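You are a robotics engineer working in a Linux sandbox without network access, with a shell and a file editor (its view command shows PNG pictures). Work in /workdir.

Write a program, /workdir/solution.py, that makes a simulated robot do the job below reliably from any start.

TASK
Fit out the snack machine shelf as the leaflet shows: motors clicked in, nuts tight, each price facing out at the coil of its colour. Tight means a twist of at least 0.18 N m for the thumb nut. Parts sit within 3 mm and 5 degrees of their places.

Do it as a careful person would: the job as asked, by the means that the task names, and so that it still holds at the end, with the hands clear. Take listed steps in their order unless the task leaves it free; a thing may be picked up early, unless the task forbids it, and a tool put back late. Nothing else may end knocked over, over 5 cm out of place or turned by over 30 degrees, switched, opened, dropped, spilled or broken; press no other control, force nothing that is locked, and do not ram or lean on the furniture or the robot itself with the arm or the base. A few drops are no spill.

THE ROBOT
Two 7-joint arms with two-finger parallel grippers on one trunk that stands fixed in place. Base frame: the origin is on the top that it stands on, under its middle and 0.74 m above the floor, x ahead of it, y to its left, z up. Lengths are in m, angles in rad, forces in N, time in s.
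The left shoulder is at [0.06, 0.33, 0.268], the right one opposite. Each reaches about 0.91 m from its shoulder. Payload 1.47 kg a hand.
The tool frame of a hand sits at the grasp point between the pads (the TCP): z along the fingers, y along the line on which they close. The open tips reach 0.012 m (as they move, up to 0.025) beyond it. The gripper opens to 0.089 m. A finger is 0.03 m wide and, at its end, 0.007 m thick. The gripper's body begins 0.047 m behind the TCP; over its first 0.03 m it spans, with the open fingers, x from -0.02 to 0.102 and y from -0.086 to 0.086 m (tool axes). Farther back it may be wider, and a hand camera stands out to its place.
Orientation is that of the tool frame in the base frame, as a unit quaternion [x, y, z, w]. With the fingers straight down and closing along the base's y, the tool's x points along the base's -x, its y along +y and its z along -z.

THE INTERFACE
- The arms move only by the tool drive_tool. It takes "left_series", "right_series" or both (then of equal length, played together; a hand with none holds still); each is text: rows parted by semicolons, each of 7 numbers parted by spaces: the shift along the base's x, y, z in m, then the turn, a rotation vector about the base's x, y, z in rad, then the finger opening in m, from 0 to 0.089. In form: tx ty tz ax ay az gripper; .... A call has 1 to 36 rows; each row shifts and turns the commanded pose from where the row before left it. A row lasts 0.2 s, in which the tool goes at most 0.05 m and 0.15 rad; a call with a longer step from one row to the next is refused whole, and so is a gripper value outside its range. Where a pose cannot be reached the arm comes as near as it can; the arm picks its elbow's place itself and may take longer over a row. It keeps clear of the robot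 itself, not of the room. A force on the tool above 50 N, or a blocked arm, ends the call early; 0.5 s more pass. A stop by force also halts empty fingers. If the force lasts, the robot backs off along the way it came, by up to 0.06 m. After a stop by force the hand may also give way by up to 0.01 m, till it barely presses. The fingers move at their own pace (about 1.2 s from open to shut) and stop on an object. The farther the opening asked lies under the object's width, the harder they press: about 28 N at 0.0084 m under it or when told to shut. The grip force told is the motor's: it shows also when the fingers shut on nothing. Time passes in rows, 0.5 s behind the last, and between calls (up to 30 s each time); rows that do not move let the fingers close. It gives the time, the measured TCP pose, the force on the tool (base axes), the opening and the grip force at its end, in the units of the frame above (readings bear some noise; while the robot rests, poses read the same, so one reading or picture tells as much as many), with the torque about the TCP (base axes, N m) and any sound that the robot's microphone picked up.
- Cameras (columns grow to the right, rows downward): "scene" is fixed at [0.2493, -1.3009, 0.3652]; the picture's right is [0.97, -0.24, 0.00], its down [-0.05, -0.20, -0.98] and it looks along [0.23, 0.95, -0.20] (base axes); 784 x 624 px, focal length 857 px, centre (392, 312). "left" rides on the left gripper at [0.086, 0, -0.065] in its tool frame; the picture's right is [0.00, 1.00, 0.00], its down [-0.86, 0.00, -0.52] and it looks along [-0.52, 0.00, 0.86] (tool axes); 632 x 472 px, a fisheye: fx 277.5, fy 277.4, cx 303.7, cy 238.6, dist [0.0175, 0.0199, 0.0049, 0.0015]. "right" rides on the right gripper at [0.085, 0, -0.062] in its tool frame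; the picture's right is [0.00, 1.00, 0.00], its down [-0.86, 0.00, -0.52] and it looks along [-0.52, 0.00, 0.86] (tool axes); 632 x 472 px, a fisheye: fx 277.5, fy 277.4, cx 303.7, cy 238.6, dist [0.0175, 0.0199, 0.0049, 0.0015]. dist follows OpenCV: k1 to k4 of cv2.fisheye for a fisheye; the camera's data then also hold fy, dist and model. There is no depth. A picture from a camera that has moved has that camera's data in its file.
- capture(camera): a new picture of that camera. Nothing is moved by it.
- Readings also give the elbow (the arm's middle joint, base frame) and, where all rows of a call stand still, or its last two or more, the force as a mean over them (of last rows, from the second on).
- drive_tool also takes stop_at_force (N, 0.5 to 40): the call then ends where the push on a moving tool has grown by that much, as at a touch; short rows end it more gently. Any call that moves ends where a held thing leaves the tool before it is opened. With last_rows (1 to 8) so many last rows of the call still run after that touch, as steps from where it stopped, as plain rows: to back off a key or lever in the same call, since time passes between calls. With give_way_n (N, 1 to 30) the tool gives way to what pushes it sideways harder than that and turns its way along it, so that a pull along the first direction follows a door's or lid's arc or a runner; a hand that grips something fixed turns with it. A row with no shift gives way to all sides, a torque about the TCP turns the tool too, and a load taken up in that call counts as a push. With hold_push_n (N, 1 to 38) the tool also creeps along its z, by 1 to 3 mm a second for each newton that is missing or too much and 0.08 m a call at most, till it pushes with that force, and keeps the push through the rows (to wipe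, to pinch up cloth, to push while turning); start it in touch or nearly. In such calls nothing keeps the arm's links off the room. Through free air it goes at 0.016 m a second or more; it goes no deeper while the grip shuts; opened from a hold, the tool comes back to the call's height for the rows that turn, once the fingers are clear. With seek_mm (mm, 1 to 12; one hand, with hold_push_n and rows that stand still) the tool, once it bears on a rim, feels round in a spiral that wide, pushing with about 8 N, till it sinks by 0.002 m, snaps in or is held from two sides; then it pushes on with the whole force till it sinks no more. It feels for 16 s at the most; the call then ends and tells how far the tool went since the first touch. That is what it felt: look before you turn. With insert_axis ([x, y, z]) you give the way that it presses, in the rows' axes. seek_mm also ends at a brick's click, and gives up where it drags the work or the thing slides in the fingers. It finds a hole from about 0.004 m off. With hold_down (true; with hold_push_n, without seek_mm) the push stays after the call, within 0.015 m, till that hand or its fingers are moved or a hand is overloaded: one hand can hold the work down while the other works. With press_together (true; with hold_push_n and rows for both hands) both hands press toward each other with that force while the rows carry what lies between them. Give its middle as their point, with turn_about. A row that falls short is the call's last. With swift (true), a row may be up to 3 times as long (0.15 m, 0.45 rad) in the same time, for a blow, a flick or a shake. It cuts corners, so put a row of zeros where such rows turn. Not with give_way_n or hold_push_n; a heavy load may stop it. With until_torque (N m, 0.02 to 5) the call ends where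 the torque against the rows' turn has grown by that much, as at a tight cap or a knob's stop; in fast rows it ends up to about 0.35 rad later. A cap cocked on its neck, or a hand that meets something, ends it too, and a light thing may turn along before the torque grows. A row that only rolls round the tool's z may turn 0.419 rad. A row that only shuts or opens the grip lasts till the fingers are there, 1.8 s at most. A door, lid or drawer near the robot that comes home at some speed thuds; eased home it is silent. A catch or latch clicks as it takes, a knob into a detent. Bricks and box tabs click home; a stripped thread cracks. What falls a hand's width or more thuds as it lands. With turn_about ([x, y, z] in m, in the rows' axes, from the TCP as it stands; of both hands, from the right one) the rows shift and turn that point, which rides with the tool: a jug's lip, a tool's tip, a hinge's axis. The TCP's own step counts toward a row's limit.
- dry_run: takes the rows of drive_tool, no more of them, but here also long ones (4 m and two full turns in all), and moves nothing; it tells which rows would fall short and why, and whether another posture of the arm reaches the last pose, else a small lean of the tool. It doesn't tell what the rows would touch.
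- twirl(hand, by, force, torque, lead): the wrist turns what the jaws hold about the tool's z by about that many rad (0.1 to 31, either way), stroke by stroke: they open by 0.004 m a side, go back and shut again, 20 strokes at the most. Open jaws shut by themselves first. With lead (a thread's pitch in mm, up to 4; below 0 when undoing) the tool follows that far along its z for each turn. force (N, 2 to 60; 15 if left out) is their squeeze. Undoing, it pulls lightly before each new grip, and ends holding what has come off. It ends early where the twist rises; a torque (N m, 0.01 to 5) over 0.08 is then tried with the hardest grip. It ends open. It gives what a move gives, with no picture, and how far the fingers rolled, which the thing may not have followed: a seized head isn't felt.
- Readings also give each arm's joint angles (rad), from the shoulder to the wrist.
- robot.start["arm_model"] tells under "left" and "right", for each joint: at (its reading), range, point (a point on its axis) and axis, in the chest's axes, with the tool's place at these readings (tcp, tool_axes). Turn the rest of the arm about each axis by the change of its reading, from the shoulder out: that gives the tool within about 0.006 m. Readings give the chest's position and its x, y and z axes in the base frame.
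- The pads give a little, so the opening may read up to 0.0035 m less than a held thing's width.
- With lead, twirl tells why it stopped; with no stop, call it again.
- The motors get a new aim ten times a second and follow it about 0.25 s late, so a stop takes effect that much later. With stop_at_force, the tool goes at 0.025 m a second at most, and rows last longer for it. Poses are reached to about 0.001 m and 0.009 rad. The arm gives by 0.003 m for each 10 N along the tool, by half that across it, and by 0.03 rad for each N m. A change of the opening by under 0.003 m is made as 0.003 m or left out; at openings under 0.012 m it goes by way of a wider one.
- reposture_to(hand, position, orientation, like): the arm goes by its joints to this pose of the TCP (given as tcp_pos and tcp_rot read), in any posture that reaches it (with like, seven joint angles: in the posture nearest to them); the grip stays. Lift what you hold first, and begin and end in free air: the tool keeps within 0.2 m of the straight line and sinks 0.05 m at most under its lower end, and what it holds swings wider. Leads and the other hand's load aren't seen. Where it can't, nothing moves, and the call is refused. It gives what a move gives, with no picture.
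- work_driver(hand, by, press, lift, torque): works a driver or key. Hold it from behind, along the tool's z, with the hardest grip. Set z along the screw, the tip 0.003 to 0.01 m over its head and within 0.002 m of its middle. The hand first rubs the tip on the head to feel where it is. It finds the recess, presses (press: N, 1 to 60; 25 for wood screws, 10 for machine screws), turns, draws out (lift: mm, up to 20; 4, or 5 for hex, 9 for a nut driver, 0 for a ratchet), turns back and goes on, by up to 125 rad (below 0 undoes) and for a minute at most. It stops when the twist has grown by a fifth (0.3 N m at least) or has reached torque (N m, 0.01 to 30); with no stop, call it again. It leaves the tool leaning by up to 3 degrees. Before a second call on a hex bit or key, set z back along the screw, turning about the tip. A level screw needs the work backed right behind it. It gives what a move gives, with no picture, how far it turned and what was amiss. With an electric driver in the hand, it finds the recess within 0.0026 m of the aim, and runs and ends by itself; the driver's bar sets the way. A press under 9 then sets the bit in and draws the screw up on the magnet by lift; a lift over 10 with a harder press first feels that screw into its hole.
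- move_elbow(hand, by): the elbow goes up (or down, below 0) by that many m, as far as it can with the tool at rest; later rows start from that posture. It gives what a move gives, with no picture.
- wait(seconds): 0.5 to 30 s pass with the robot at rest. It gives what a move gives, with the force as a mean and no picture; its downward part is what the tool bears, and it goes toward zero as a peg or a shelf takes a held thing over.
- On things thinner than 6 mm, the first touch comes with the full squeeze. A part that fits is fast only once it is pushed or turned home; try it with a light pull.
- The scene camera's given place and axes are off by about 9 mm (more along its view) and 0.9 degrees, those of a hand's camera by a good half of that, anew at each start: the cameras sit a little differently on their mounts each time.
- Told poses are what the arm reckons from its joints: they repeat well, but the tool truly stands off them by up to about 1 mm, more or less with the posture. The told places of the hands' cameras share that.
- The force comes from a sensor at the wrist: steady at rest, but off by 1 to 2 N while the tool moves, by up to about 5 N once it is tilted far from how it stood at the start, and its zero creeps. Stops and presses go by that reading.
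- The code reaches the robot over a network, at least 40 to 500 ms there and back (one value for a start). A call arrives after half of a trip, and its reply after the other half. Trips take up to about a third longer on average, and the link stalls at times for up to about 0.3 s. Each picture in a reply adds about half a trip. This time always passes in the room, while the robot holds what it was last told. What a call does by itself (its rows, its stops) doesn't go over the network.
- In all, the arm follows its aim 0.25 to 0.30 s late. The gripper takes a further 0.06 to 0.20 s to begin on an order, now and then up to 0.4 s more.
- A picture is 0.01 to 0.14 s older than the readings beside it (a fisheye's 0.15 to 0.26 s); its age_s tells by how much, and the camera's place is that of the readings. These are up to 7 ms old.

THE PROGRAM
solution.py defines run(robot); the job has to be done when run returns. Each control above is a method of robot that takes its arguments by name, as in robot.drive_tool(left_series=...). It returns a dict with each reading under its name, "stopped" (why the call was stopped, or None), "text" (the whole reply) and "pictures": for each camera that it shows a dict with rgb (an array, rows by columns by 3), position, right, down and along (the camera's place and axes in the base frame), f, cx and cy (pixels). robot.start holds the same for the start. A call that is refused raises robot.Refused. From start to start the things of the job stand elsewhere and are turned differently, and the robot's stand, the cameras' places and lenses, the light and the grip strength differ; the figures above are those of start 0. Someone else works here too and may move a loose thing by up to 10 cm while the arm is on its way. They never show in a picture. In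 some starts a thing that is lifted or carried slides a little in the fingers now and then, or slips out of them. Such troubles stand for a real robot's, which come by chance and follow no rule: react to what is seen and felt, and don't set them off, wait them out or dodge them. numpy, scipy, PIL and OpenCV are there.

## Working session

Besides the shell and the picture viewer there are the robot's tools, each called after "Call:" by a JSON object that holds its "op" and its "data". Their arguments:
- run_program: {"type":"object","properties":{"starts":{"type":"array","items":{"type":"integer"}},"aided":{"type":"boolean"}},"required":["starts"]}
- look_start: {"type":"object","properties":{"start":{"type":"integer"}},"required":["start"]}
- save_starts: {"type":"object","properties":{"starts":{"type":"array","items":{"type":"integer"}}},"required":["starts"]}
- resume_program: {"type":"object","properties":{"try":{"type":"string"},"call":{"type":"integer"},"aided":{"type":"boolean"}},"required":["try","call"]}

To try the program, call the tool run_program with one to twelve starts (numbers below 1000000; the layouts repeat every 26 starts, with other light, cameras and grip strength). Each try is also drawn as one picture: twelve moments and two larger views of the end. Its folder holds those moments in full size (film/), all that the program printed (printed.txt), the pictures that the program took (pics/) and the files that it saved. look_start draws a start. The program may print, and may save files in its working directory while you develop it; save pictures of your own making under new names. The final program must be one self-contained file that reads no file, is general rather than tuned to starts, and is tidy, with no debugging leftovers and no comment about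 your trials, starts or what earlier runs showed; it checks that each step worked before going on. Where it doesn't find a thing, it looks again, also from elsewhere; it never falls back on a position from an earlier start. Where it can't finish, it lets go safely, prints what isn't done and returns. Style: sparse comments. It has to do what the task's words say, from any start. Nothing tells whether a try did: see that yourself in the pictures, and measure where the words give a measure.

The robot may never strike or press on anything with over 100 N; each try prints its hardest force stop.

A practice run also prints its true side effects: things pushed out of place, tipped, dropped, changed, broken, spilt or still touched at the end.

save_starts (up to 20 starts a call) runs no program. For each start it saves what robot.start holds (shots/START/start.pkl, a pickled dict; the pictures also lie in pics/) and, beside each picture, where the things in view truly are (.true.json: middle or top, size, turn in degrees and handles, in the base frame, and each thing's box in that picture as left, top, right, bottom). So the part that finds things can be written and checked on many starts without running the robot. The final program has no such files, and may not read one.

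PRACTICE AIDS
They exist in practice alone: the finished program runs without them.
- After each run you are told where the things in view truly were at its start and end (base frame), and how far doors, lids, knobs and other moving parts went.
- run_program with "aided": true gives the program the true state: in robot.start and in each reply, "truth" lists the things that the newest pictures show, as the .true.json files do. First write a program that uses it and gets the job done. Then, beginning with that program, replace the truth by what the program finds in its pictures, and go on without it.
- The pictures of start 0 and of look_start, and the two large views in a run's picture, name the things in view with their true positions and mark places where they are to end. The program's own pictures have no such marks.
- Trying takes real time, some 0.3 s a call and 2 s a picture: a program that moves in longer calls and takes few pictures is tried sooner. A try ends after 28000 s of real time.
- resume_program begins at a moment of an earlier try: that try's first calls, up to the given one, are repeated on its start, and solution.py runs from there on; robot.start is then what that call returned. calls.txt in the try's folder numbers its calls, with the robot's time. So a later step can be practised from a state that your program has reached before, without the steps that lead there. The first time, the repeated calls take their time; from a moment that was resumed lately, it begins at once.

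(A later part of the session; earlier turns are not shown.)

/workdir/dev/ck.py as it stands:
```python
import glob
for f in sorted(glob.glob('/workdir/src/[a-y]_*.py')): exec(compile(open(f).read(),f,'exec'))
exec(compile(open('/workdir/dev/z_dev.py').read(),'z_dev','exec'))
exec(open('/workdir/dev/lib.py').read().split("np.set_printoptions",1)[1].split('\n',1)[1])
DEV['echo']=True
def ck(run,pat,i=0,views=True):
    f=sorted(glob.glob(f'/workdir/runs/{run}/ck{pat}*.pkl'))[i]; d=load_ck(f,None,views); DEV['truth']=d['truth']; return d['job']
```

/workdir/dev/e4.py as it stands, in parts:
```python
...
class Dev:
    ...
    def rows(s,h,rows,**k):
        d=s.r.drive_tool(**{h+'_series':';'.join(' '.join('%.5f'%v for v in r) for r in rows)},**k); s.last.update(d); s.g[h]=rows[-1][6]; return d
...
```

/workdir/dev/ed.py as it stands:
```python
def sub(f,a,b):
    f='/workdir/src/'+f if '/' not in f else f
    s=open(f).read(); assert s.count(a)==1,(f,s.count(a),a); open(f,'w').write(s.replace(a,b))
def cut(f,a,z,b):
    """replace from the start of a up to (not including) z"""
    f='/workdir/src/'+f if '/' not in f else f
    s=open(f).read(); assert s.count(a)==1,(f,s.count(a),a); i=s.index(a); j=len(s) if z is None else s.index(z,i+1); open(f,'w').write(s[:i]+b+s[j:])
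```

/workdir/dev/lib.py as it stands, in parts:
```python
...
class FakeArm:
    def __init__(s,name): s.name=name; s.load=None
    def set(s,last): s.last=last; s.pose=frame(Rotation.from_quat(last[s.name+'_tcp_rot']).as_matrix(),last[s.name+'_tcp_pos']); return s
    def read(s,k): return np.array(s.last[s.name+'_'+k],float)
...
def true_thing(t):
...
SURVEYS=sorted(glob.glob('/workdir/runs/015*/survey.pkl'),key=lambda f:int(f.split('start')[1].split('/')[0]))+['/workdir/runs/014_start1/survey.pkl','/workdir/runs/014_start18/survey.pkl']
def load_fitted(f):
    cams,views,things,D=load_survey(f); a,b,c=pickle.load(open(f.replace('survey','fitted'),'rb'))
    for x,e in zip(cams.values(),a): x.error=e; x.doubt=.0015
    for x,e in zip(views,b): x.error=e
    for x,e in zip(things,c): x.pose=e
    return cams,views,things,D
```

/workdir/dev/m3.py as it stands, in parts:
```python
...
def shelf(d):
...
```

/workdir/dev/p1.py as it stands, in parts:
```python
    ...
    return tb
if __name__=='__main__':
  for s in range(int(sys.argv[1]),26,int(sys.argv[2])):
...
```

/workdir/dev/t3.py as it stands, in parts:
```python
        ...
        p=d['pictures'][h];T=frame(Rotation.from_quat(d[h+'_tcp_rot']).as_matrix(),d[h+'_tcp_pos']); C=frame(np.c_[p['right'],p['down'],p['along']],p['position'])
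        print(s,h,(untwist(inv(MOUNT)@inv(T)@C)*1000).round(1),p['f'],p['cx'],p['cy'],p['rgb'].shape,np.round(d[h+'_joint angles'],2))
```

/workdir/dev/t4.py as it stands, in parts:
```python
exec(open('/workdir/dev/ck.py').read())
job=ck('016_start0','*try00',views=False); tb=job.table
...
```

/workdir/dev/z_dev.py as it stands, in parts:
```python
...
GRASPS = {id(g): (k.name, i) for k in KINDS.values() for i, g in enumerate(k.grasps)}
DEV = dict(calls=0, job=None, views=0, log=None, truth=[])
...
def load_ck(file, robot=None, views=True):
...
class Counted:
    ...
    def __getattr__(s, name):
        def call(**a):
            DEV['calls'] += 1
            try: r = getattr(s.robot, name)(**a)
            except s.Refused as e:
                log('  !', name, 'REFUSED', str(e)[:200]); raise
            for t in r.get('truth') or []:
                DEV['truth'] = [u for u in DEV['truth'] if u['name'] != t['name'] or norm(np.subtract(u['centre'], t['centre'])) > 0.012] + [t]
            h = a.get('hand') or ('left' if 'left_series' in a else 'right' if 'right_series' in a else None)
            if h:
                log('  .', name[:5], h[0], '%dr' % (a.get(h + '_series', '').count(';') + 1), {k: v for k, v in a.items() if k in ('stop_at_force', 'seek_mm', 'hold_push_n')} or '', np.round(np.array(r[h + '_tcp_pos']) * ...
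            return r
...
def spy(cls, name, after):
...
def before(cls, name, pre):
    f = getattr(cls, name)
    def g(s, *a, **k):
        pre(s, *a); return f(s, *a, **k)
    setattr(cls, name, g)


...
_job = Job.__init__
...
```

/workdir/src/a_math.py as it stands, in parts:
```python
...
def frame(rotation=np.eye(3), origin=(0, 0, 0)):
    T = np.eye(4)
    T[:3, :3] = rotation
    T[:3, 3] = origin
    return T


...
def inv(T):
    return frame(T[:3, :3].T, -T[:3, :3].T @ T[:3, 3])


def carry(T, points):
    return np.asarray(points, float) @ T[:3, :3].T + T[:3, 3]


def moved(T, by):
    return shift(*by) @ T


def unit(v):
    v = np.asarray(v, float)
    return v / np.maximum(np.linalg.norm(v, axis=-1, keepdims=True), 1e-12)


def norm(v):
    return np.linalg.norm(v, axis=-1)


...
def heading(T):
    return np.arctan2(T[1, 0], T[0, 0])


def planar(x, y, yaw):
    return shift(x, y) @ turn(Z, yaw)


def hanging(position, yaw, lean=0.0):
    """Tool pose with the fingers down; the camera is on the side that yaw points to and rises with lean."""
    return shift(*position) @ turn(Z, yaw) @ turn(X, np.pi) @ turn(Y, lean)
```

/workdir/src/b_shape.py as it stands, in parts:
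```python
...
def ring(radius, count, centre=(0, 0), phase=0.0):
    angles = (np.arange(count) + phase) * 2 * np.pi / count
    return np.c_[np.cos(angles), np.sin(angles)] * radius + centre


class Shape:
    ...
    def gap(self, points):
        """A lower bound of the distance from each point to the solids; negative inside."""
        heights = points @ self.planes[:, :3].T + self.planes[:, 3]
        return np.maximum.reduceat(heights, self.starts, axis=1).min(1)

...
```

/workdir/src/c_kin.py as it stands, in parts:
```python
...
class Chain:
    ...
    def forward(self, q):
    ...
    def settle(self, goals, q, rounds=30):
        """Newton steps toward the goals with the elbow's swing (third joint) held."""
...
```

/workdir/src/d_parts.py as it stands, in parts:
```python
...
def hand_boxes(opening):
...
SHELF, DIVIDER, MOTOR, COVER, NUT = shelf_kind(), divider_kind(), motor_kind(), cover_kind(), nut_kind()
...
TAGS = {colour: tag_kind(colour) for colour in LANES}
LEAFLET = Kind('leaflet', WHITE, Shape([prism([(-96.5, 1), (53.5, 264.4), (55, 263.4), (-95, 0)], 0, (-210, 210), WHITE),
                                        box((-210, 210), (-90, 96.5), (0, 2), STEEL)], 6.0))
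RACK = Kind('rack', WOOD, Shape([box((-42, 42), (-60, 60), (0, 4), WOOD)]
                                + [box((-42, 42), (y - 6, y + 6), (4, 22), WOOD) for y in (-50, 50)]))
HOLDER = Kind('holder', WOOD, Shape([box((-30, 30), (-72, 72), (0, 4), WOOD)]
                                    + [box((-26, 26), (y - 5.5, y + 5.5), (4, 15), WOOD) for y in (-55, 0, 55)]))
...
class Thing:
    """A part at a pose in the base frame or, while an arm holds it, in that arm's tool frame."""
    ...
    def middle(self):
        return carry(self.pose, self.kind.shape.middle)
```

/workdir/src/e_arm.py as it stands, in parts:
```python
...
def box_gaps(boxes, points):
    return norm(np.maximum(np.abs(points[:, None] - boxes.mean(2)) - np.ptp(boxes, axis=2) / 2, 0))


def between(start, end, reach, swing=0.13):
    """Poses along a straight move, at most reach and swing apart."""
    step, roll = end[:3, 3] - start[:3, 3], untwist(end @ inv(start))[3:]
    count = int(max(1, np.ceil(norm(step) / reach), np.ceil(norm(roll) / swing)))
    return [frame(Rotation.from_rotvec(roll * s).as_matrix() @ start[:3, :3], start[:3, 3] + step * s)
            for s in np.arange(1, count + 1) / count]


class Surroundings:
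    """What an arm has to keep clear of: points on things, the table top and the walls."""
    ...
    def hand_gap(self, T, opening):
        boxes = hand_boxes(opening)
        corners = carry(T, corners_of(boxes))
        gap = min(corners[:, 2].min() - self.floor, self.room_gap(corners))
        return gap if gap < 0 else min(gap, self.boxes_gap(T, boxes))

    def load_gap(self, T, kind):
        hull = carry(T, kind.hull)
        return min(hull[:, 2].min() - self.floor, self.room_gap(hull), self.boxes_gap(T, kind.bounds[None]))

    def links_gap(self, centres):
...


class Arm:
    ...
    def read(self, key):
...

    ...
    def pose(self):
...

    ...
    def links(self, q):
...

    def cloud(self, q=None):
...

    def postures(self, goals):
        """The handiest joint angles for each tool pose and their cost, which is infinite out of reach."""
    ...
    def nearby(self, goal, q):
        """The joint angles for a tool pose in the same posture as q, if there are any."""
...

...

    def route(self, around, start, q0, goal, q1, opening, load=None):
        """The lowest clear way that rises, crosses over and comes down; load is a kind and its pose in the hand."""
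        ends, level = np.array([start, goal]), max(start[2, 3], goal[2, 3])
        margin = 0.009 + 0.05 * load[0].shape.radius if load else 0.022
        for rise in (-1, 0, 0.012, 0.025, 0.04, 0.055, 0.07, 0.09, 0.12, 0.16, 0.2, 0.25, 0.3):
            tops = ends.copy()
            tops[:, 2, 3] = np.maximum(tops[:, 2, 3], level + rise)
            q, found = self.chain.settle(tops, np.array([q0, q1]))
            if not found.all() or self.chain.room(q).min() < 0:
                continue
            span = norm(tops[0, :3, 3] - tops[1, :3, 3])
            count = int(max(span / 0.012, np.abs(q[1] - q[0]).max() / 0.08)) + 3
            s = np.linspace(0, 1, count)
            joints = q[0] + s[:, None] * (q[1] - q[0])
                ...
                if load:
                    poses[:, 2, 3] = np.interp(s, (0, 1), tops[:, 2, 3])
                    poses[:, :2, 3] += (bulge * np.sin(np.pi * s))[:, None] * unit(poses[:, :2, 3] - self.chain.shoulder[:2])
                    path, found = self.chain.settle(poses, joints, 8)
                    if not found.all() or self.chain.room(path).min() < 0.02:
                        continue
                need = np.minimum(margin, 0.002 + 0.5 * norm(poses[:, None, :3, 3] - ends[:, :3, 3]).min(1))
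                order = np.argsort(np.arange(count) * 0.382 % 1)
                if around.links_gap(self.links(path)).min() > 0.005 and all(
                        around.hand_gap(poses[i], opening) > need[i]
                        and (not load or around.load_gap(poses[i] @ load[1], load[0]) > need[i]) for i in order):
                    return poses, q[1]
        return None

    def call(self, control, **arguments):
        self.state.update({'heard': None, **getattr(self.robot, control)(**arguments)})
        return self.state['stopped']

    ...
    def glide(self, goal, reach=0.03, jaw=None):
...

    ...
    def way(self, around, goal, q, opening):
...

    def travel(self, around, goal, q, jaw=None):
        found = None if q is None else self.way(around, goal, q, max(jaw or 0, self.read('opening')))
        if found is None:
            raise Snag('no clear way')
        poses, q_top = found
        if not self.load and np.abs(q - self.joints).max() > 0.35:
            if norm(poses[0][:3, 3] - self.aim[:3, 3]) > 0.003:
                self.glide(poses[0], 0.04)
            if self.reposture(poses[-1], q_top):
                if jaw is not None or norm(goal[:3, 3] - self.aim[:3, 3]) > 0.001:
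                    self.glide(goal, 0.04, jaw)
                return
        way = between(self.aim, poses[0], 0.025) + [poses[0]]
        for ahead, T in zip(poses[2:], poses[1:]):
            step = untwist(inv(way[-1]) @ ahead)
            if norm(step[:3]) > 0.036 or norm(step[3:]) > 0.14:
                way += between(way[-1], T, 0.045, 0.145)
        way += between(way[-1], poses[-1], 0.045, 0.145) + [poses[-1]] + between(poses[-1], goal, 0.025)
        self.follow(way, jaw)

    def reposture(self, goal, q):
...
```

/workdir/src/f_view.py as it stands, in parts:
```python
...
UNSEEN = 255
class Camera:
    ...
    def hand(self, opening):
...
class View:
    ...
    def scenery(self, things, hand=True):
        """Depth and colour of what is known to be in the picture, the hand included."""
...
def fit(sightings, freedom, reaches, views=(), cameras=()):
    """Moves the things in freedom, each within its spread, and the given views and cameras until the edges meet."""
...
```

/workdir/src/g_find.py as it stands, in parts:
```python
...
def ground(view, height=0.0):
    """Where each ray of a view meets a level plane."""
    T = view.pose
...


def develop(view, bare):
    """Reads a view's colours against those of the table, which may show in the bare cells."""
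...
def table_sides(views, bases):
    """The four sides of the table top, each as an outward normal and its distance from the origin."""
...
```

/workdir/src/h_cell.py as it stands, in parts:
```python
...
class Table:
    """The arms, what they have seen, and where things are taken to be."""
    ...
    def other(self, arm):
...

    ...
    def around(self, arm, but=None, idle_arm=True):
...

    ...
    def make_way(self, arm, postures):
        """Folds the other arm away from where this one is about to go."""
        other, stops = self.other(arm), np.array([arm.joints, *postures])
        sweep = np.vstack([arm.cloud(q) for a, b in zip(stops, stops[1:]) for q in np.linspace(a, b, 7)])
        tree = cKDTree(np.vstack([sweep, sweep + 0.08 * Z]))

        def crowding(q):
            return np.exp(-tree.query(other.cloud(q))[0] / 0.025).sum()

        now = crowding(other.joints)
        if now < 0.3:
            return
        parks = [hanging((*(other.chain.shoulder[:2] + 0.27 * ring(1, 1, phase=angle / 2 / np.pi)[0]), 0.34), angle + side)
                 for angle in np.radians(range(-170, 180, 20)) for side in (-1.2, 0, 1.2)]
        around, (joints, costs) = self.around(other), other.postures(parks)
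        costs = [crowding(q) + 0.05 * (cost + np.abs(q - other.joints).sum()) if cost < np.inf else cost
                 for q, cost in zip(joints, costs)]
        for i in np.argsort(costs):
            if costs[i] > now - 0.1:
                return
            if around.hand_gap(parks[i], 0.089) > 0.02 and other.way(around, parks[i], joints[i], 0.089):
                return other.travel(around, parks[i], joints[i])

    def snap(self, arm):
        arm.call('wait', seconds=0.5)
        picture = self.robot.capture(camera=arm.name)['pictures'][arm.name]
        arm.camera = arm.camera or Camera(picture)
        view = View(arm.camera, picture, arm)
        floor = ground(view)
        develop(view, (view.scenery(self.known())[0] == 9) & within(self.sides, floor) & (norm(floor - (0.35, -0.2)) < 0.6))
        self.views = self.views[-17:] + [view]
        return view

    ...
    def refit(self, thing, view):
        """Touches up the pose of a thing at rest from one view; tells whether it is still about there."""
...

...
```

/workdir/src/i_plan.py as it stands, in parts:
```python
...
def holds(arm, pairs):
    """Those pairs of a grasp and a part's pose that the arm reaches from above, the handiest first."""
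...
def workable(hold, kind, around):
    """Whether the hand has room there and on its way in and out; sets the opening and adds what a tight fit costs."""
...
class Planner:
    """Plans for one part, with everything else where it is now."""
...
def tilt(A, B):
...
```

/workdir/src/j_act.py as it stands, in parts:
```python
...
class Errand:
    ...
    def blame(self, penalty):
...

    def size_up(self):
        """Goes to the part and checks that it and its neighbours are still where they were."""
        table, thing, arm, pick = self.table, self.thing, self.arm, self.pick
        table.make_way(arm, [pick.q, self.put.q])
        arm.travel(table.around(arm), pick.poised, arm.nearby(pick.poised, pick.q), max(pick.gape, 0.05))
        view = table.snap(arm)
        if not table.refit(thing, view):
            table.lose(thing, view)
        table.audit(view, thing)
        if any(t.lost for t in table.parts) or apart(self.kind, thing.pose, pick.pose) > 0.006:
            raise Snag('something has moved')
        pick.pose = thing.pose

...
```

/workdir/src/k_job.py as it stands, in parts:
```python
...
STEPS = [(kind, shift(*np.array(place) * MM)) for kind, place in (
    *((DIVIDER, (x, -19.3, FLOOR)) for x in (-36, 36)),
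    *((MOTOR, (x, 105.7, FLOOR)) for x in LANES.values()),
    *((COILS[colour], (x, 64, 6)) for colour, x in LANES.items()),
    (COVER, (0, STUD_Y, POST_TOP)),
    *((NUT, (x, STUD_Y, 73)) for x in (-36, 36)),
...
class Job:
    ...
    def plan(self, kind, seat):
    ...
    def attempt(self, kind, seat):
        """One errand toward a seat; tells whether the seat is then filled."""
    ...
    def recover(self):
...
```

```bash
cd /workdir; python3 - <<'E'
exec(open('/workdir/dev/ed.py').read())
cut('h_cell.py',"        parks = [hanging(","    def snap(",'''        around, parks = self.around(other), []
        for T, q, strain in self.parks(other):
            cost = crowding(q) + 0.05 * (strain + np.abs(q - other.joints).sum())
            if cost < now - 0.1 and around.hand_gap(T, 0.089) > 0.02:
                parks.append((cost, T, q))
        for _, T, q in sorted(parks, key=lambda park: park[0])[:25]:
            if other.way(around, T, q, 0.089):
                return other.travel(around, T, q)

    def parks(self, arm):
        """Poses high up near the arm's own shoulder, with their joint angles and strain."""
        poses = [hanging((*(arm.chain.shoulder[:2] + radius * ring(1, 1, phase=angle / 2 / np.pi)[0]), height), angle + side)
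                 for radius, height in ((0.26, 0.33), (0.2, 0.42), (0.32, 0.44))
                 for angle in np.radians(range(-165, 180, 15)) for side in (-1.3, 0, 1.3)]
        room = Surroundings(np.zeros((1, 3)), np.zeros((1, 3)), 0.0, self.walls)
        return [(T, q, strain) for T, q, strain in zip(poses, *arm.postures(poses))
                if strain < np.inf and room.links_gap(arm.links(q))[0] > 0.008]

''')
sub('e_arm.py',"""shape.radius if load else 0.022
""","""shape.radius if load else 0.022
        elbow_room = min(0.005, around.links_gap(self.links(q0))[0] - 0.003)
""")
sub('e_arm.py',"if around.links_gap(self.links(path)).min() > 0.005 and all(","if around.links_gap(self.links(path)).min() > elbow_room and all(")
sub('j_act.py',"""        table.make_way(arm, [pick.q, self.put.q])
""","""        self.blame(1.5)
        table.make_way(arm, [pick.q, self.put.q])
""")
sub('j_act.py',"""        view = table.snap(arm)
        if not table.refit(thing, view):""","""        self.blame(-1.5)
        view = table.snap(arm)
        if not table.refit(thing, view):""")
E
cat > dev/sim.py <<'E'
"""kinematic dry run of the job: sim.py first step"""
exec(open('/workdir/dev/ck.py').read())
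DEV['echo']=False
class Sim:
    class Refused(Exception): pass
    def __init__(s,start): s.start=start; s.time=0; s.notes=[]
    def attach(s,tb):
        s.tb=tb; s.q={n:a.joints for n,a in tb.arms.items()}; s.cmd={n:a.aim for n,a in tb.arms.items()}; s.op={n:float(a.read('opening')) for n,a in tb.arms.items()}; s.width=.02
    def reply(s,h,**k):
        T=s.cmd[h]; return {'time':s.time,'stopped':None,h+'_tcp_pos':T[:3,3],h+'_tcp_rot':Rotation.from_matrix(T[:3,:3]).as_quat(),h+'_joint angles':s.q[h],h+'_opening':s.op[h],h+'_wrist_force':np.zeros(3),**k}
    def check(s,h,poses,qs,what):
        a=s.tb.arms[h]; ar=s.tb.around(a,getattr(s,'target',None)); ar.floor=0
        g=min(ar.hand_gap(T,s.op[h]) for T in poses); l=ar.links_gap(a.links(np.array(qs))).min(); m=1
        if a.load:
            sh=a.load.kind.shape
            for T in poses:
                P=carry(inv(T@a.load.pose),ar.points); P=P[norm(P-sh.middle)<sh.radius+.01]
                if len(P): m=min(m,sh.gap(P).min(),*([cKDTree(sh.wire).query(P)[0].min()-.002] if len(sh.wire) else []))
        if g<.001 or l<0 or m<.002: s.notes.append('%s(%s h%.0f l%.0f m%.0f)'%(what,h[0],g*1e3,l*1e3,min(m,.099)*1e3))
    def drive_tool(s,left_series=None,right_series=None,**o):
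        for h,ser in(('left',left_series),('right',right_series)):
            if not ser: continue
            a=s.tb.arms[h]; poses=[]; qs=[]; rows=np.array([r.split() for r in ser.split(';')],float)
            assert len(rows)<=36 and norm(rows[:,:3]).max()<=.05 and norm(rows[:,3:6]).max()<=.15
            for r in rows:
                T=s.cmd[h]; N=frame(Rotation.from_rotvec(r[3:6]).as_matrix()@T[:3,:3],T[:3,3]+r[:3])
                for P in between(T,N,.008,.05):
                    q,ok=a.chain.settle(P[None],s.q[h][None])
                    if not ok[0] or a.chain.room(q).min()<0: s.notes.append('UNREACH'); return s.reply(h,stopped='unreachable')
                    s.q[h]=q[0]; poses.append(P); qs.append(q[0])
                s.cmd[h]=N; s.time+=.2
            if not o and norm(poses[0][:3,3]-poses[-1][:3,3])>.03 and norm(poses[0][:2,3]-poses[-1][:2,3])>.004:
                k=[i for i,P in enumerate(poses) if norm(P[:2,3]-poses[0][:2,3])>.002]
                s.check(h,[poses[i] for i in k],[qs[i] for i in k],'drive')
            s.op[h]=rows[-1,6] or s.width
        return s.reply(h,heard='snap')
    def reposture_to(s,hand,position,orientation,like):
        a=s.tb.arms[hand]; qs=np.linspace(s.q[hand],like,40); s.check(hand,a.chain.forward(qs)[0],qs,'repos')
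        s.cmd[hand]=frame(Rotation.from_quat(orientation).as_matrix(),position); s.q[hand]=np.array(like); s.time+=3; return s.reply(hand)
    def twirl(s,hand,**k): return s.reply(hand,stopped='the torque asked for')
    def wait(s,seconds): return {'stopped':None}
def stub():
    Table.snap=lambda s,a:type('V',(),dict(error=np.zeros(6),arm=a))
    Table.refit=lambda *a:True; Table.audit=Table.gauge_load=lambda *a:None
    def gs(s,v):
        for t in s.parts:
            if t.seat is not None: t.pose=s.shelf.pose@t.seat
    Table.gauge_shelf=gs
    def pre(e): r=e.table.robot; r.width=e.pick.grasp.width; r.target=e.thing
    before(Errand,'take',pre)
    spy(Job,'plan',lambda s,r,*a:s.table.robot.notes.append('%s%.0f'%(r[0].arm.name[0].upper() if r[1] else r[0].arm.name[0],r[0].put.cost)))
def from_survey(f):
    n=int(f.split('start')[1].split('/')[0]); cams,views,things,D=load_fitted(f); cache=f.replace('survey','sides')
    if not os.path.exists(cache):
        sv=[v for v in views if v.name[1]=='s']
        for v in sv: develop(v,(v.scenery([])[1]!=UNSEEN)&(norm(ground(v)-(.35,-.25))<.5))
        pickle.dump(table_sides(sv,np.array([(.06,.33),(.06,-.33)])),open(cache,'wb'))
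    r=Sim(pickle.load(open(f'/workdir/shots/{n}/start.pkl','rb'))); job=Job.__new__(Job); _job(job,r); tb=job.table; tb.sides=pickle.load(open(cache,'rb'))
    th=[true_thing(t) for t in D['truth']]; th=[t for i,t in enumerate(th) if t.kind not in(RACK,HOLDER) and not any(u.kind is t.kind and norm(u.middle-t.middle)<.01 for u in th[:i])]
    dv=[t for t in th if t.kind is DIVIDER]; tg=[t for t in th if t.kind in TAGS.values()]
    tb.parts=[t for t in th if t.kind not in(SHELF,LEAFLET)]; tb.shelf=[t for t in th if t.kind is SHELF][0]; lf=[t for t in th if t.kind is LEAFLET][0]
    if dv: th.append(Thing(RACK,planar(*np.mean([t.pose[:2,3] for t in dv],0),heading(dv[0].pose))))
    th.append(Thing(HOLDER,planar(*np.median([t.middle[:2] for t in tg],0),heading(tg[0].pose))))
    tb.things+=th; tb.stocked=True; tb.walls=np.delete(tb.sides,(tb.sides[:,:2]@lf.pose[:2,1]).argmin(),axis=0); r.attach(tb); return n,job
def from_ck(f):
    r=Sim(None); job=load_ck(f,r,False)['job']; job.table.views=[]; r.attach(job.table); return int(f.split('start')[1].split('/')[0]),job
def dry(n,job,until=14):
    tb=job.table; r=tb.robot; out=[]; t0=time.time(); builtins.print,pr=(lambda *a:r.notes.append('['+str(a[0]).split(': ')[-1]+']')),print
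    while job.done<until:
        kind,seat=STEPS[job.done]; r.notes=[]
        try: job.fit(kind,seat)
        except Snag as e:
            r.notes=r.notes[:6]+['FAIL']; c=[t for t in tb.parts if t.kind is kind and t.seat is None]
            for a in tb.arms.values():
                if a.load: a.load.arm=None; a.load=None
            if c: c[0].seat=seat; c[0].pose=tb.shelf.pose@seat; c[0].lost=False
        out.append(kind.name.split()[-1][:3]+':'+','.join(r.notes)); job.done+=1
    builtins.print=pr; print(n,'%.0fs'%(time.time()-t0),*out,flush=True)
if __name__=='__main__':
    stub()
    for f in SURVEYS[int(sys.argv[1])::int(sys.argv[2])]: dry(*from_survey(f))
E
export OMP_NUM_THREADS=1; (timeout 570 python3 dev/sim.py 0 2 > /tmp/a.txt 2>&1 & timeout 570 python3 dev/sim.py 1 2 > /tmp/b.txt 2>&1; wait); cat /tmp/a.txt /tmp/b.txt | cut -c1-700
```

```text
0 313s div:R2,[no clear way],R4,[no clear way],R3,[no clear way],FAIL div:R4,[no clear way],R4,[no clear way],R5,[no clear way],FAIL mot:R4,[no clear way],FAIL mot:R3,[no clear way],FAIL mot:r8,R4,drive(r h16 l-2 m10) coi:R1,[no clear way],R1,[no clear way],L2,repos(r h30 l-2 m99),FAIL coi:R2,[no clear way],R2,[no clear way],R3,[no clear way],FAIL coi:[no way to take it],[no way to take it],[no way to take it],[no way to take it],[no way to take it],[no way to take it],FAIL cov:R4,[no clear way],R6,[no clear way],R6,[no clear way],FAIL nut:R2,[no clear way],R2,[no clear way],R2,[no clear way],FAIL nut:R1,[no clear way],R1,[no clear way],R1,[no clear way],FAIL tag:R2,[no clear way],R2,[no cle
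2 129s div:L2,[the grasp missed],[the arm fell short],[the arm fell short],[the arm fell short],[the arm fell short],FAIL div:[the arm fell short],[the arm fell short],[the arm fell short],[the arm fell short],[the arm fell short],[the arm fell short],FAIL mot:R4 mot:r8,R4 mot:[no way to take it],[no way to take it],[no way to take it],[no way to take it],[no way to take it],[no way to take it],FAIL coi:R2 coi:L2,[the grasp missed],drive(l h1 l127 m99),[the arm fell short],[the arm fell short],[the arm fell short],FAIL coi:[no way to take it],[no way to take it],[no way to take it],[no way to take it],[no way to take it],[no way to take it],FAIL cov:R3 nut:R2 nut:R2 tag:R2 tag:R2 tag:R3
```

```bash
cd /workdir; cat > dev/t5.py <<'E'
__name__='x'
exec(open('/workdir/dev/sim.py').read()); stub(); DEV['echo']=True
n,job=from_survey(SURVEYS[int(sys.argv[1])]); tb=job.table
_r=Arm.route
def route(s,around,start,q0,goal,q1,op,load=None):
    r=_r(s,around,start,q0,goal,q1,op,load)
    if r is None and sys._getframe(2).f_code.co_name=='travel':
        print('ROUTE FAIL',s.name,start[:3,3],q0,goal[:3,3],q1,'other',tb.other(s).aim[:3,3],tb.other(s).joints)
        for rise in(0,.1,.2,.3):
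            tops=np.array([start,goal]); tops[:,2,3]=tops[:,2,3].max()+rise; q,f=s.chain.settle(tops,np.array([q0,q1])); J=np.linspace(*q,9)
            print(rise,f,s.chain.room(q).min().round(2),'links',(around.links_gap(s.links(J))*1e3).round(),'hand',np.round([around.hand_gap(T,op)*1e3 for T in s.chain.forward(J)[0]]))
    return r
Arm.route=route
try:
    for i in range(int(sys.argv[2])): job.fit.__func__ and [job.attempt(*STEPS[i]) or job.attempt(*STEPS[i])]
except Snag: traceback.print_exc(limit=-3); print(tb.robot.notes)
E
python3 dev/t5.py 0 2; python3 dev/t5.py 1 2;  python3 dev/t5.py 2 2; cat /tmp/b.txt | cut -c1-300
```

```text
ATTEMPT 0 divider
PLAN divider final pick right g0 c0.1 gape24 back85 put right g0 c1.8 gape24 back85 lift38
ROUTE FAIL right [ 0.22 -0.7   0.29] [-1.46 -0.27  0.26  2.14  0.07  1.26  1.92] [0.18 0.23 0.15] [1.36 0.4  0.   1.74 0.   1.   0.8 ] other [ 0.46 -0.02  0.36] [ 0.59  0.21  0.15  1.41 -0.03  1.52 -2.4 ]
0 [ True  True] 1.02 links [330. 332. 334. 335. 141.   7. -39. -46. -46.] hand [30. 30. 30. 30. 30.  0.  0. 30.  3.]
0.1 [ True  True] 1.11 links [331. 333. 335. 335. 335.  35. -50. -42. -28.] hand [30. 30. 30. 30. 30.  0.  0.  0.  0.]
0.2 [ True False] 0.38 links [334. 335. 335. 333. 330.  56. -27. -31. -16.] hand [30. 30. 30. 30. 30. 18.  0.  0.  0.]
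0.3 [False False] 0.38 links [327. 326. 325. 323. 322.  65.  10.  12.  44.] hand [30. 30. 30. 30. 30. 16.  0.  0.  0.]
SNAG in size_up no clear way
['R2']
ATTEMPT 0 divider
PLAN divider final pick left g0 c0.1 gape24 back85 put left g0 c1.8 gape24 back85 lift38
LOSE divider
SNAG in take the grasp missed
['L2']
ATTEMPT 0 divider
PLAN divider final pick right g0 c0.1 gape24 back85 put right g0 c1.7 gape24 back85 lift38
ROUTE FAIL right [ 0.47 -0.45  0.27] [-1.16 -0.23  0.8   2.08  0.17  1.23  2.71] [0.09 0.14 0.15] [1.51 0.11 0.   2.14 0.   0.89 1.05] other [ 0.46 -0.    0.34] [ 0.46  0.16  0.26  1.55 -0.04  1.44 -2.42]
0 [ True  True] 0.34 links [331. 332. 127.  36. -26. -30. -31. -10.  27.] hand [30. 30. 30.  6.  0.  0.  0. 30. 27.]
0.1 [ True  True] 0.34 links [331. 332. 333.  67.  -3. -37. -36. -10.  31.] hand [30. 30. 30. 30.  0.  0.  0.  0. 15.]
0.2 [ True  True] 0.24 links [335. 335. 335.  86.   8. -19. -13.   9.  37.] hand [30. 30. 30. 30.  0.  0.  0.  0.  0.]
0.3 [False False] 0.04 links [324. 325. 326. 100.  64.  50.  63.  83.  39.] hand [30. 30. 30. 30.  0.  0.  0.  0.  4.]
SNAG in size_up no clear way
['R2']
2 129s div:L2,[the grasp missed],[the arm fell short],[the arm fell short],[the arm fell short],[the arm fell short],FAIL div:[the arm fell short],[the arm fell short],[the arm fell short],[the arm fell short],[the arm fell short],[the arm fell short],FAIL mot:R4 mot:r8,R4 mot:[no way to take it],[nTraceback (most recent call last):
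  File "z_dev", line 97, in g
  File "/workdir/src/j_act.py", line 23, in size_up
    arm.travel(table.around(arm), pick.poised, arm.nearby(pick.poised, pick.q), max(pick.gape, 0.05))
    ~~~~~~~~~~^^^^^^^^^^^^^^^^^^^^^^^^^^^^^^^^^^^^^^^^^^^^^^^^^^^^^^^^^^^^^^^^^^^^^^^^^^^^^^^^^^^^^^^
  File "/workdir/src/e_arm.py", line 209, in travel
    raise Snag('no clear way')
x.Snag: no clear way
Traceback (most recent call last):
  File "z_dev", line 108, in g
  File "z_dev", line 97, in g
  File "/workdir/src/j_act.py", line 45, in take
    raise Snag('the grasp missed')
x.Snag: the grasp missed
Traceback (most recent call last):
  File "z_dev", line 97, in g
  File "/workdir/src/j_act.py", line 23, in size_up
    arm.travel(table.around(arm), pick.poised, arm.nearby(pick.poised, pick.q), max(pick.gape, 0.05))
    ~~~~~~~~~~^^^^^^^^^^^^^^^^^^^^^^^^^^^^^^^^^^^^^^^^^^^^^^^^^^^^^^^^^^^^^^^^^^^^^^^^^^^^^^^^^^^^^^^
  File "/workdir/src/e_arm.py", line 209, in travel
    raise Snag('no clear way')
x.Snag: no clear way
```

```bash
cd /workdir; sed -i "s/        return s.reply(h,heard='snap')/            return s.reply(h,heard='snap')/" dev/sim.py; cat > dev/t4.py <<'E'
__name__='x'
exec(open('/workdir/dev/sim.py').read()); stub()
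n,job=from_survey(SURVEYS[int(sys.argv[1])]); tb=job.table
e,f=job.plan(*STEPS[0]); arm=e.arm; other=tb.other(arm)
stops=np.array([arm.joints,e.pick.q,e.put.q]); print(tb.walls,other.joints)
sweep = np.vstack([arm.cloud(q) for a, b in zip(stops, stops[1:]) for q in np.linspace(a, b, 7)])
tree = cKDTree(np.vstack([sweep, sweep + 0.08 * Z]))
cr=lambda q: np.exp(-tree.query(other.cloud(q))[0] / 0.025).sum()
print(cr(other.joints)); around=tb.around(other)
P=sorted(tb.parks(other),key=lambda p:cr(p[1])); print(len(P))
for T,q,st in P[:14]:
    J=np.linspace(other.joints,q,7)
    print(T[:3,3],q,'%.1f'%cr(q),'%.3f'%around.hand_gap(T,.089),bool(other.way(around,T,q,.089)),(around.links_gap(other.links(J))*1e3).round(),np.round([around.hand_gap(T,.089)*1e3 for T in other.chain.forward(J)[0]]))
E
python3 dev/t4.py 0
```

```text
[[ 0.71  0.71  0.58]
 [-0.71  0.71  0.29]
 [ 0.71 -0.71  1.1 ]] [ 0.59  0.21  0.15  1.41 -0.03  1.52 -2.4 ]
135.42221577488763
45
[0.2  0.47 0.42] [-0.79 -0.85  0.    2.15 -0.    1.84  1.3 ] 0.5 -0.002 False [96. 73. 43. 22. 16. 35. 66.] [ 30.  30.  -0. -46. -63. -38.  -2.]
[0.2  0.47 0.42] [-0.79 -0.85  0.    2.15 -0.    1.84 -0.  ] 0.5 0.004 False [96. 73. 43. 22. 16. 35. 66.] [ 30.  30.  16. -45. -51. -30.   4.]
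[0.24 0.51 0.33] [-0.79 -0.75  0.    2.38 -0.    1.52  1.3 ] 0.5 -0.042 False [ 96.  75.  49.   0. -19. -10.  21.] [ 30.  30. -10. -68. -97. -87. -42.]
[0.24 0.51 0.33] [-0.79 -0.75  0.    2.38 -0.    1.52 -0.  ] 0.6 -0.056 False [ 96.  75.  49.   0. -20. -11.  21.] [ 30.  30.   6. -67. -86. -78. -56.]
[0.29 0.46 0.33] [-0.52 -0.75  0.    2.38 -0.    1.52  1.3 ] 0.6 -0.030 False [96. 75. 47. 23. 11. 12. 24.] [ 30.  30.  27. -29. -57. -67. -30.]
[0.24 0.51 0.33] [-0.79 -0.75  0.    2.38 -0.    1.52 -1.3 ] 0.6 -0.042 False [ 96.  75.  49.   0. -20. -11.  21.] [ 30.  30.   8. -46. -80. -74. -42.]
[-0.08  0.19  0.42] [ 2.36 -0.85  0.    2.15 -0.    1.84 -1.3 ] 0.6 -0.002 False [ 96.  74.  38.  12. -45.  24.  66.] [30. 30. 30.  0.  0.  1. -2.]
[0.23 0.43 0.42] [-0.52 -0.85  0.    2.15 -0.    1.84  1.3 ] 0.6 0.028 False [96. 73. 41. 15.  3.  6. 18.] [ 30.  30.  30. -10. -26. -22.  28.]
[0.2  0.47 0.42] [-0.79 -0.85  0.    2.15 -0.    1.84 -1.3 ] 0.6 0.018 False [96. 73. 43. 22. 16. 35. 66.] [ 30.  30.  18. -24. -45. -26.  18.]
[0.29 0.46 0.33] [-0.52 -0.75  0.    2.38 -0.    1.52 -0.  ] 0.7 -0.048 False [96. 75. 47. 23. 11. 12. 24.] [ 30.  30.  30. -26. -51. -42. -48.]
[-0.12  0.15  0.33] [ 2.36 -0.75  0.    2.38 -0.    1.52 -1.3 ] 0.7 -0.002 False [ 96.  76.  45.   9. -41. -10.  66.] [30. 30. 30.  0.  0.  0. -2.]
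[-0.1   0.05  0.44] [ 2.09 -0.45  0.    1.86 -0.    1.73 -1.3 ] 0.7 0.000 False [ 96.  82.  67.  45. -15. -46. -25.] [30. 30. 30. 30.  0.  0.  0.]
[-0.08  0.19  0.42] [ 2.36 -0.85  0.    2.15 -0.    1.84  1.3 ] 0.8 0.030 False [ 96.  74.  38.  12. -45.  23.  66.] [30. 30. 30.  0.  0.  0. 30.]
[-0.12  0.15  0.33] [ 2.36 -0.75  0.    2.38 -0.    1.52 -0.  ] 0.8 0.016 False [ 96.  76.  45.   9. -41. -10.  66.] [30. 30. 30. 10.  0.  0. 16.]
```

```bash
cd /workdir; python3 - <<'E'
exec(open('/workdir/dev/ed.py').read())
cut('e_arm.py',"    def route(self","    def call(self",'''    def crossing(self, tops, q, bulge, level):
        """Joint angles and tool poses between two ends, bent away from the shoulder by bulge; a level one does not sag."""
        middle = self.chain.forward(q.mean(0))[0][0]
        via = self.nearby(moved(middle, (*bulge * unit(middle[:2, 3] - self.chain.shoulder[:2]), 0)), q.mean(0)) if bulge else q.mean(0)
        if via is None:
            return None, None
        count = int(max((norm(tops[0, :3, 3] - tops[1, :3, 3]) + abs(bulge)) / 0.024, np.abs(q - via).max() / 0.08)) + 2
        path = np.vstack([np.linspace(q[0], via, count)[:-1], np.linspace(via, q[1], count)])
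        poses = self.chain.forward(path)[0]
        if level:
            poses[:, 2, 3] = np.linspace(*tops[:, 2, 3], len(poses))
            path, found = self.chain.settle(poses, path, 8)
            if not found.all() or self.chain.room(path).min() < 0.02:
                return None, None
        return path, poses

    def route(self, around, start, q0, goal, q1, opening, load=None):
        """The lowest clear way that rises, crosses over and comes down; load is a kind and its pose in the hand."""
        ends, level = np.array([start, goal]), max(start[2, 3], goal[2, 3])
        margin = 0.009 + 0.05 * load[0].shape.radius if load else 0.022
        elbow_room = min(0.005, around.links_gap(self.links(q0))[0] - 0.003)
        for rise in (-1, 0, 0.012, 0.025, 0.04, 0.055, 0.07, 0.09, 0.12, 0.16, 0.2, 0.25, 0.3):
            tops = ends.copy()
            tops[:, 2, 3] = np.maximum(tops[:, 2, 3], level + rise)
            q, found = self.chain.settle(tops, np.array([q0, q1]))
            if not found.all() or self.chain.room(q).min() < 0:
                continue
            for bulge in norm(start[:3, 3] - goal[:3, 3]) * np.array((0, -0.15, 0.15, -0.3)):
                path, poses = self.crossing(tops, q, bulge, bool(load))
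                if path is None:
                    continue
                need = np.minimum(margin, 0.002 + 0.5 * norm(poses[:, None, :3, 3] - ends[:, :3, 3]).min(1))
                if all(around.hand_gap(poses[i], opening) > need[i]
                       and (not load or around.load_gap(poses[i] @ load[1], load[0]) > need[i])
                       for i in np.argsort(np.arange(len(path)) * 0.382 % 1)) and around.links_gap(self.links(path)).min() > elbow_room:
                    return poses, [(poses[i], path[i]) for i in (len(path) // 2, -1)[not bulge:]]
        return None

''')
sub('e_arm.py',"poses, q_top = found","poses, knots = found")
sub('e_arm.py',"""            if self.reposture(poses[-1], q_top):
                if jaw is not None or norm(goal[:3, 3] - self.aim[:3, 3]) > 0.001:
                    self.glide(goal, 0.04, jaw)
                return
""","""            for T, joints in knots:
                if not self.reposture(T, joints):
                    poses = poses[norm(poses[:, :3, 3] - self.aim[:3, 3]).argmin():]
                    break
            else:
                return self.glide(goal, 0.04, jaw)
""")
sub('/workdir/dev/sim.py',"def stub():","""def stub():
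    def fit(s,kind,seat):
        for _ in range(4):
            try:
                if s.attempt(kind,seat): return
            except Snag as e:
                print(e); s.recover()
                if 'take it' in str(e): break
        raise Snag
    Job.fit=fit""")
E
cat > dev/simall.sh <<'E'
#!/bin/bash
cd /workdir; export OMP_NUM_THREADS=1; (timeout 570 python3 dev/sim.py 0 2 $1 > /tmp/a.txt 2>&1 & timeout 570 python3 dev/sim.py 1 2 $1 > /tmp/b.txt 2>&1; wait); cat /tmp/a.txt /tmp/b.txt | sort -n | cut -c1-420
E
chmod +x dev/simall.sh; dev/simall.sh
```

```text
0 152s div:R2,[no clear way],R4,[no clear way],R3,[no clear way],FAIL div:R4,[no clear way],R4,[no clear way],R4,[no clear way],FAIL mot:R4,[no clear way],FAIL mot:R3,[no clear way],FAIL mot:r8,R4,drive(r h16 l-2 m10) coi:R1,[no clear way],R1,[no clear way],L2,repos(r h30 l-2 m99) coi:R2,[no clear way],R2,[no clear way],R3,[no clear way],FAIL coi:[no way to take it],FAIL cov:R4,[no clear way],FAIL nut:R2,[no clear wa
2 46s div:L2 div:L2 mot:R4 mot:r8,R4 mot:[no way to take it],FAIL coi:R2 coi:L2 coi:[no way to take it],FAIL cov:R3 nut:R2 nut:R2 tag:R2 tag:R2 tag:R3
3 140s div:R2,[no clear way],FAIL div:R2,[no clear way],FAIL mot:r8,R4,[no clear way],FAIL mot:R4,[no clear way],FAIL mot:R3,[no clear way],FAIL coi:R1,[no clear way],FAIL coi:R2,[no clear way],FAIL coi:[no way to take it],FAIL cov:R9,[no clear way],R11,[no clear way],R12,[no clear way],FAIL nut:R2,[no clear way],FAIL nut:R2,[no clear way],FAIL tag:R2 tag:R2 tag:R2
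4 200s div:[no way to take it],FAIL div:[no way to take it],FAIL mot:r9,R4 mot:r10,L4 mot:[no way to take it],FAIL coi:L2 coi:R2 coi:[no way to take it],FAIL cov:R3 nut:R2 nut:R2 tag:R3 tag:R2 tag:R2
5 165s div:R2,[no clear way],R3,[no clear way],R3,[no clear way],FAIL div:R3,[no clear way],R3,[no clear way],R3,[no clear way],FAIL mot:R4,[no clear way],FAIL mot:R3,[no clear way],FAIL mot:R3 coi:R1,[no clear way],R1,[no clear way],L2 coi:R2,[no clear way],R2,[no clear way],R3,[no clear way],FAIL coi:[no way to take it],FAIL cov:R3,[no clear way],FAIL nut:R1,[no clear way],FAIL nut:R2,[no clear way],FAIL tag:R1,dri
```

```bash
cd /workdir; python3 dev/t4.py 0 | cut -c1-80 | head -18; cat > dev/t6.py <<'E'
__name__='x'
exec(open('/workdir/dev/sim.py').read()); stub()
n,job=from_survey(SURVEYS[int(sys.argv[1])]); tb=job.table; k=int(sys.argv[2])
for kind,seat in STEPS[:k]:
    t=min([t for t in tb.parts if t.kind is kind and t.seat is None],key=lambda t:tilt(t.pose,seat)+norm(t.middle-(tb.shelf.pose@seat)[:3,3])); t.seat=seat; t.pose=tb.shelf.pose@seat
kind,seat=STEPS[k]; seat=tb.shelf.pose@seat
t=[t for t in tb.parts if t.kind is kind and t.seat is None][0]; pl=Planner(tb,t); print(n,kind.name,t.middle,np.degrees(heading(t.pose)))
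def why(H,N=8):
  for h in H[:N]:
    ar=pl.arounds[h.arm]; own=carry(inv(h.grasp.pose),kind.shape.cloud); c=h.cost
    print(h.arm.name,GRASPS[id(h.grasp)][1],'c%.1f'%c,'hand %.1f'%(1e3*ar.hand_gap(h.tool,h.grasp.width)),'links %.0f'%(1e3*ar.links_gap(h.arm.links(h.q))[0]),[(round(g*1e3),round(1e3*box_gaps(hand_boxes(g),own).min(),1),round(1e3*ar.hand_gap(h.tool,g),1)) for g in h.grasp.gapes],workable(h,kind,ar),h.q)
G=[g for g in kind.grasps if g.firm or len(sys.argv)>3]
for a in tb.arms.values(): H=holds(a,[(g,t.pose,g.cost) for g in G]); print(len(H)); why(H,int(sys.argv[3]) if len(sys.argv)>3 else 5)
E
python3 dev/t6.py 1 7; python3 dev/t6.py 3 0;
```

```text
[[ 0.71  0.71  0.58]
 [-0.71  0.71  0.29]
 [ 0.71 -0.71  1.1 ]] [ 0.59  0.21  0.15  1.41 -0.03  1.52 -2.4 ]
135.42221577488763
45
[0.2  0.47 0.42] [-0.79 -0.85  0.    2.15 -0.    1.84  1.3 ] 0.5 -0.002 False [9
[0.2  0.47 0.42] [-0.79 -0.85  0.    2.15 -0.    1.84 -0.  ] 0.5 0.004 False [96
[0.24 0.51 0.33] [-0.79 -0.75  0.    2.38 -0.    1.52  1.3 ] 0.5 -0.042 False [ 
[0.24 0.51 0.33] [-0.79 -0.75  0.    2.38 -0.    1.52 -0.  ] 0.6 -0.056 False [ 
[0.29 0.46 0.33] [-0.52 -0.75  0.    2.38 -0.    1.52  1.3 ] 0.6 -0.030 False [9
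[0.24 0.51 0.33] [-0.79 -0.75  0.    2.38 -0.    1.52 -1.3 ] 0.6 -0.042 False [ 
[-0.08  0.19  0.42] [ 2.36 -0.85  0.    2.15 -0.    1.84 -1.3 ] 0.6 -0.002 False
[0.23 0.43 0.42] [-0.52 -0.85  0.    2.15 -0.    1.84  1.3 ] 0.6 0.028 False [96
[0.2  0.47 0.42] [-0.79 -0.85  0.    2.15 -0.    1.84 -1.3 ] 0.6 0.018 False [96
[0.29 0.46 0.33] [-0.52 -0.75  0.    2.38 -0.    1.52 -0.  ] 0.7 -0.048 False [9
[-0.12  0.15  0.33] [ 2.36 -0.75  0.    2.38 -0.    1.52 -1.3 ] 0.7 -0.002 False
[-0.1   0.05  0.44] [ 2.09 -0.45  0.    1.86 -0.    1.73 -1.3 ] 0.7 0.000 False 
[-0.08  0.19  0.42] [ 2.36 -0.85  0.    2.15 -0.    1.84  1.3 ] 0.8 0.030 False 
2 green coil [ 0.33 -0.03  0.03] -94.0
30
left 76 c0.2 hand 30.0 links 150 [(12, np.float64(0.6), np.float64(30.0)), (12, np.float64(0.6), np.float64(30.0))] False [ 0.92  0.2   0.    2.29  0.    0.64 -0.58]
left 77 c0.3 hand 30.0 links 150 [(12, np.float64(0.6), np.float64(30.0)), (12, np.float64(0.6), np.float64(30.0))] False [0.92 0.2  0.   2.29 0.   0.64 2.56]
left 74 c1.0 hand 26.1 links 125 [(12, np.float64(0.6), np.float64(26.1)), (12, np.float64(0.6), np.float64(26.1))] False [ 1.    0.36  0.    2.04 -0.19  0.96 -0.38]
left 28 c1.3 hand 30.0 links 154 [(12, np.float64(0.6), np.float64(30.0)), (12, np.float64(0.6), np.float64(30.0))] False [ 0.88  0.25  0.    2.23  0.    0.66 -0.62]
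left 29 c1.3 hand 30.0 links 154 [(12, np.float64(0.6), np.float64(30.0)), (12, np.float64(0.6), np.float64(30.0))] False [0.88 0.25 0.   2.23 0.   0.66 2.52]
30
right 77 c0.2 hand 30.0 links 185 [(12, np.float64(0.6), np.float64(30.0)), (12, np.float64(0.6), np.float64(30.0))] False [ 0.82  0.08  0.    2.47  0.    0.6  -0.82]
right 76 c0.2 hand 30.0 links 185 [(12, np.float64(0.6), np.float64(30.0)), (12, np.float64(0.6), np.float64(30.0))] False [0.82 0.08 0.   2.47 0.   0.6  2.32]
right 79 c1.2 hand 30.0 links 178 [(12, np.float64(0.6), np.float64(30.0)), (12, np.float64(0.6), np.float64(30.0))] False [ 0.91  0.23  0.    2.23 -0.18  0.91 -0.6 ]
right 78 c1.2 hand 30.0 links 178 [(12, np.float64(0.6), np.float64(30.0)), (12, np.float64(0.6), np.float64(30.0))] False [ 0.91  0.23  0.    2.23 -0.18  0.91  2.54]
right 29 c1.3 hand 30.0 links 185 [(12, np.float64(0.6), np.float64(30.0)), (12, np.float64(0.6), np.float64(30.0))] False [ 0.78  0.12  0.    2.41  0.    0.61 -0.86]
4 divider [-0.02  0.19  0.04] -68.00000000000001
22
left 9 c1.5 hand 18.3 links 94 [(24, np.float64(2.8), np.float64(8.6)), (16, np.float64(2.7), np.float64(12.4)), (12, np.float64(2.8), np.float64(14.1))] True [ 2.36 -0.31  0.    2.89 -0.22  1.06 -0.24]
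left 15 c2.0 hand 17.8 links 88 [(24, np.float64(9.5), np.float64(12.3)), (16, np.float64(6.0), np.float64(15.2)), (12, np.float64(4.2), np.float64(16.7))] True [ 2.31 -0.54  0.    3.02 -0.14  0.9  -0.35]
left 19 c2.5 hand 17.7 links 101 [(24, np.float64(2.7), np.float64(8.5)), (16, np.float64(2.6), np.float64(12.3)), (12, np.float64(2.7), np.float64(14.0))] True [ 2.4  -0.23  0.    2.81 -0.2   1.06 -0.22]
left 5 c2.5 hand 20.5 links 91 [(24, np.float64(9.4), np.float64(12.3)), (16, np.float64(6.0), np.float64(15.2)), (12, np.float64(4.2), np.float64(16.6))] True [ 2.26 -0.66  0.    3.09 -0.15  0.95 -0.4 ]
left 29 c2.5 hand 18.3 links 90 [(24, np.float64(1.9), np.float64(8.5)), (16, np.float64(1.9), np.float64(12.3)), (12, np.float64(1.9), np.float64(14.0))] True [ 2.32 -0.41  0.    2.97 -0.24  1.08 -0.27]
60
right 1 c0.0 hand 23.4 links -47 [(24, np.float64(10.0), np.float64(16.0)), (16, np.float64(6.0), np.float64(18.9)), (12, np.float64(4.2), np.float64(20.1))] False [ 1.72  0.41  0.    2.    0.    0.73 -1.8 ]
right 0 c0.0 hand 11.6 links -47 [(24, np.float64(10.0), np.float64(11.6)), (16, np.float64(6.0), np.float64(11.6)), (12, np.float64(4.2), np.float64(11.6))] False [1.72 0.41 0.   2.   0.   0.73 1.34]
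right 3 c0.7 hand 0.0 links -21 [(24, np.float64(9.4), np.float64(0.0)), (16, np.float64(6.0), np.float64(0.0)), (12, np.float64(4.2), np.float64(0.0))] False [ 1.63  0.47  0.    1.9   0.32  0.88 -2.11]
right 2 c0.7 hand 0.0 links -21 [(24, np.float64(9.4), np.float64(0.0)), (16, np.float64(6.0), np.float64(0.0)), (12, np.float64(4.2), np.float64(0.0))] False [1.63 0.47 0.   1.9  0.32 0.88 1.03]
right 5 c0.7 hand 20.5 links -44 [(24, np.float64(9.4), np.float64(12.3)), (16, np.float64(6.0), np.float64(15.2)), (12, np.float64(4.2), np.float64(16.6))] False [ 1.81  0.4   0.    2.04 -0.4   0.71 -1.41]
```

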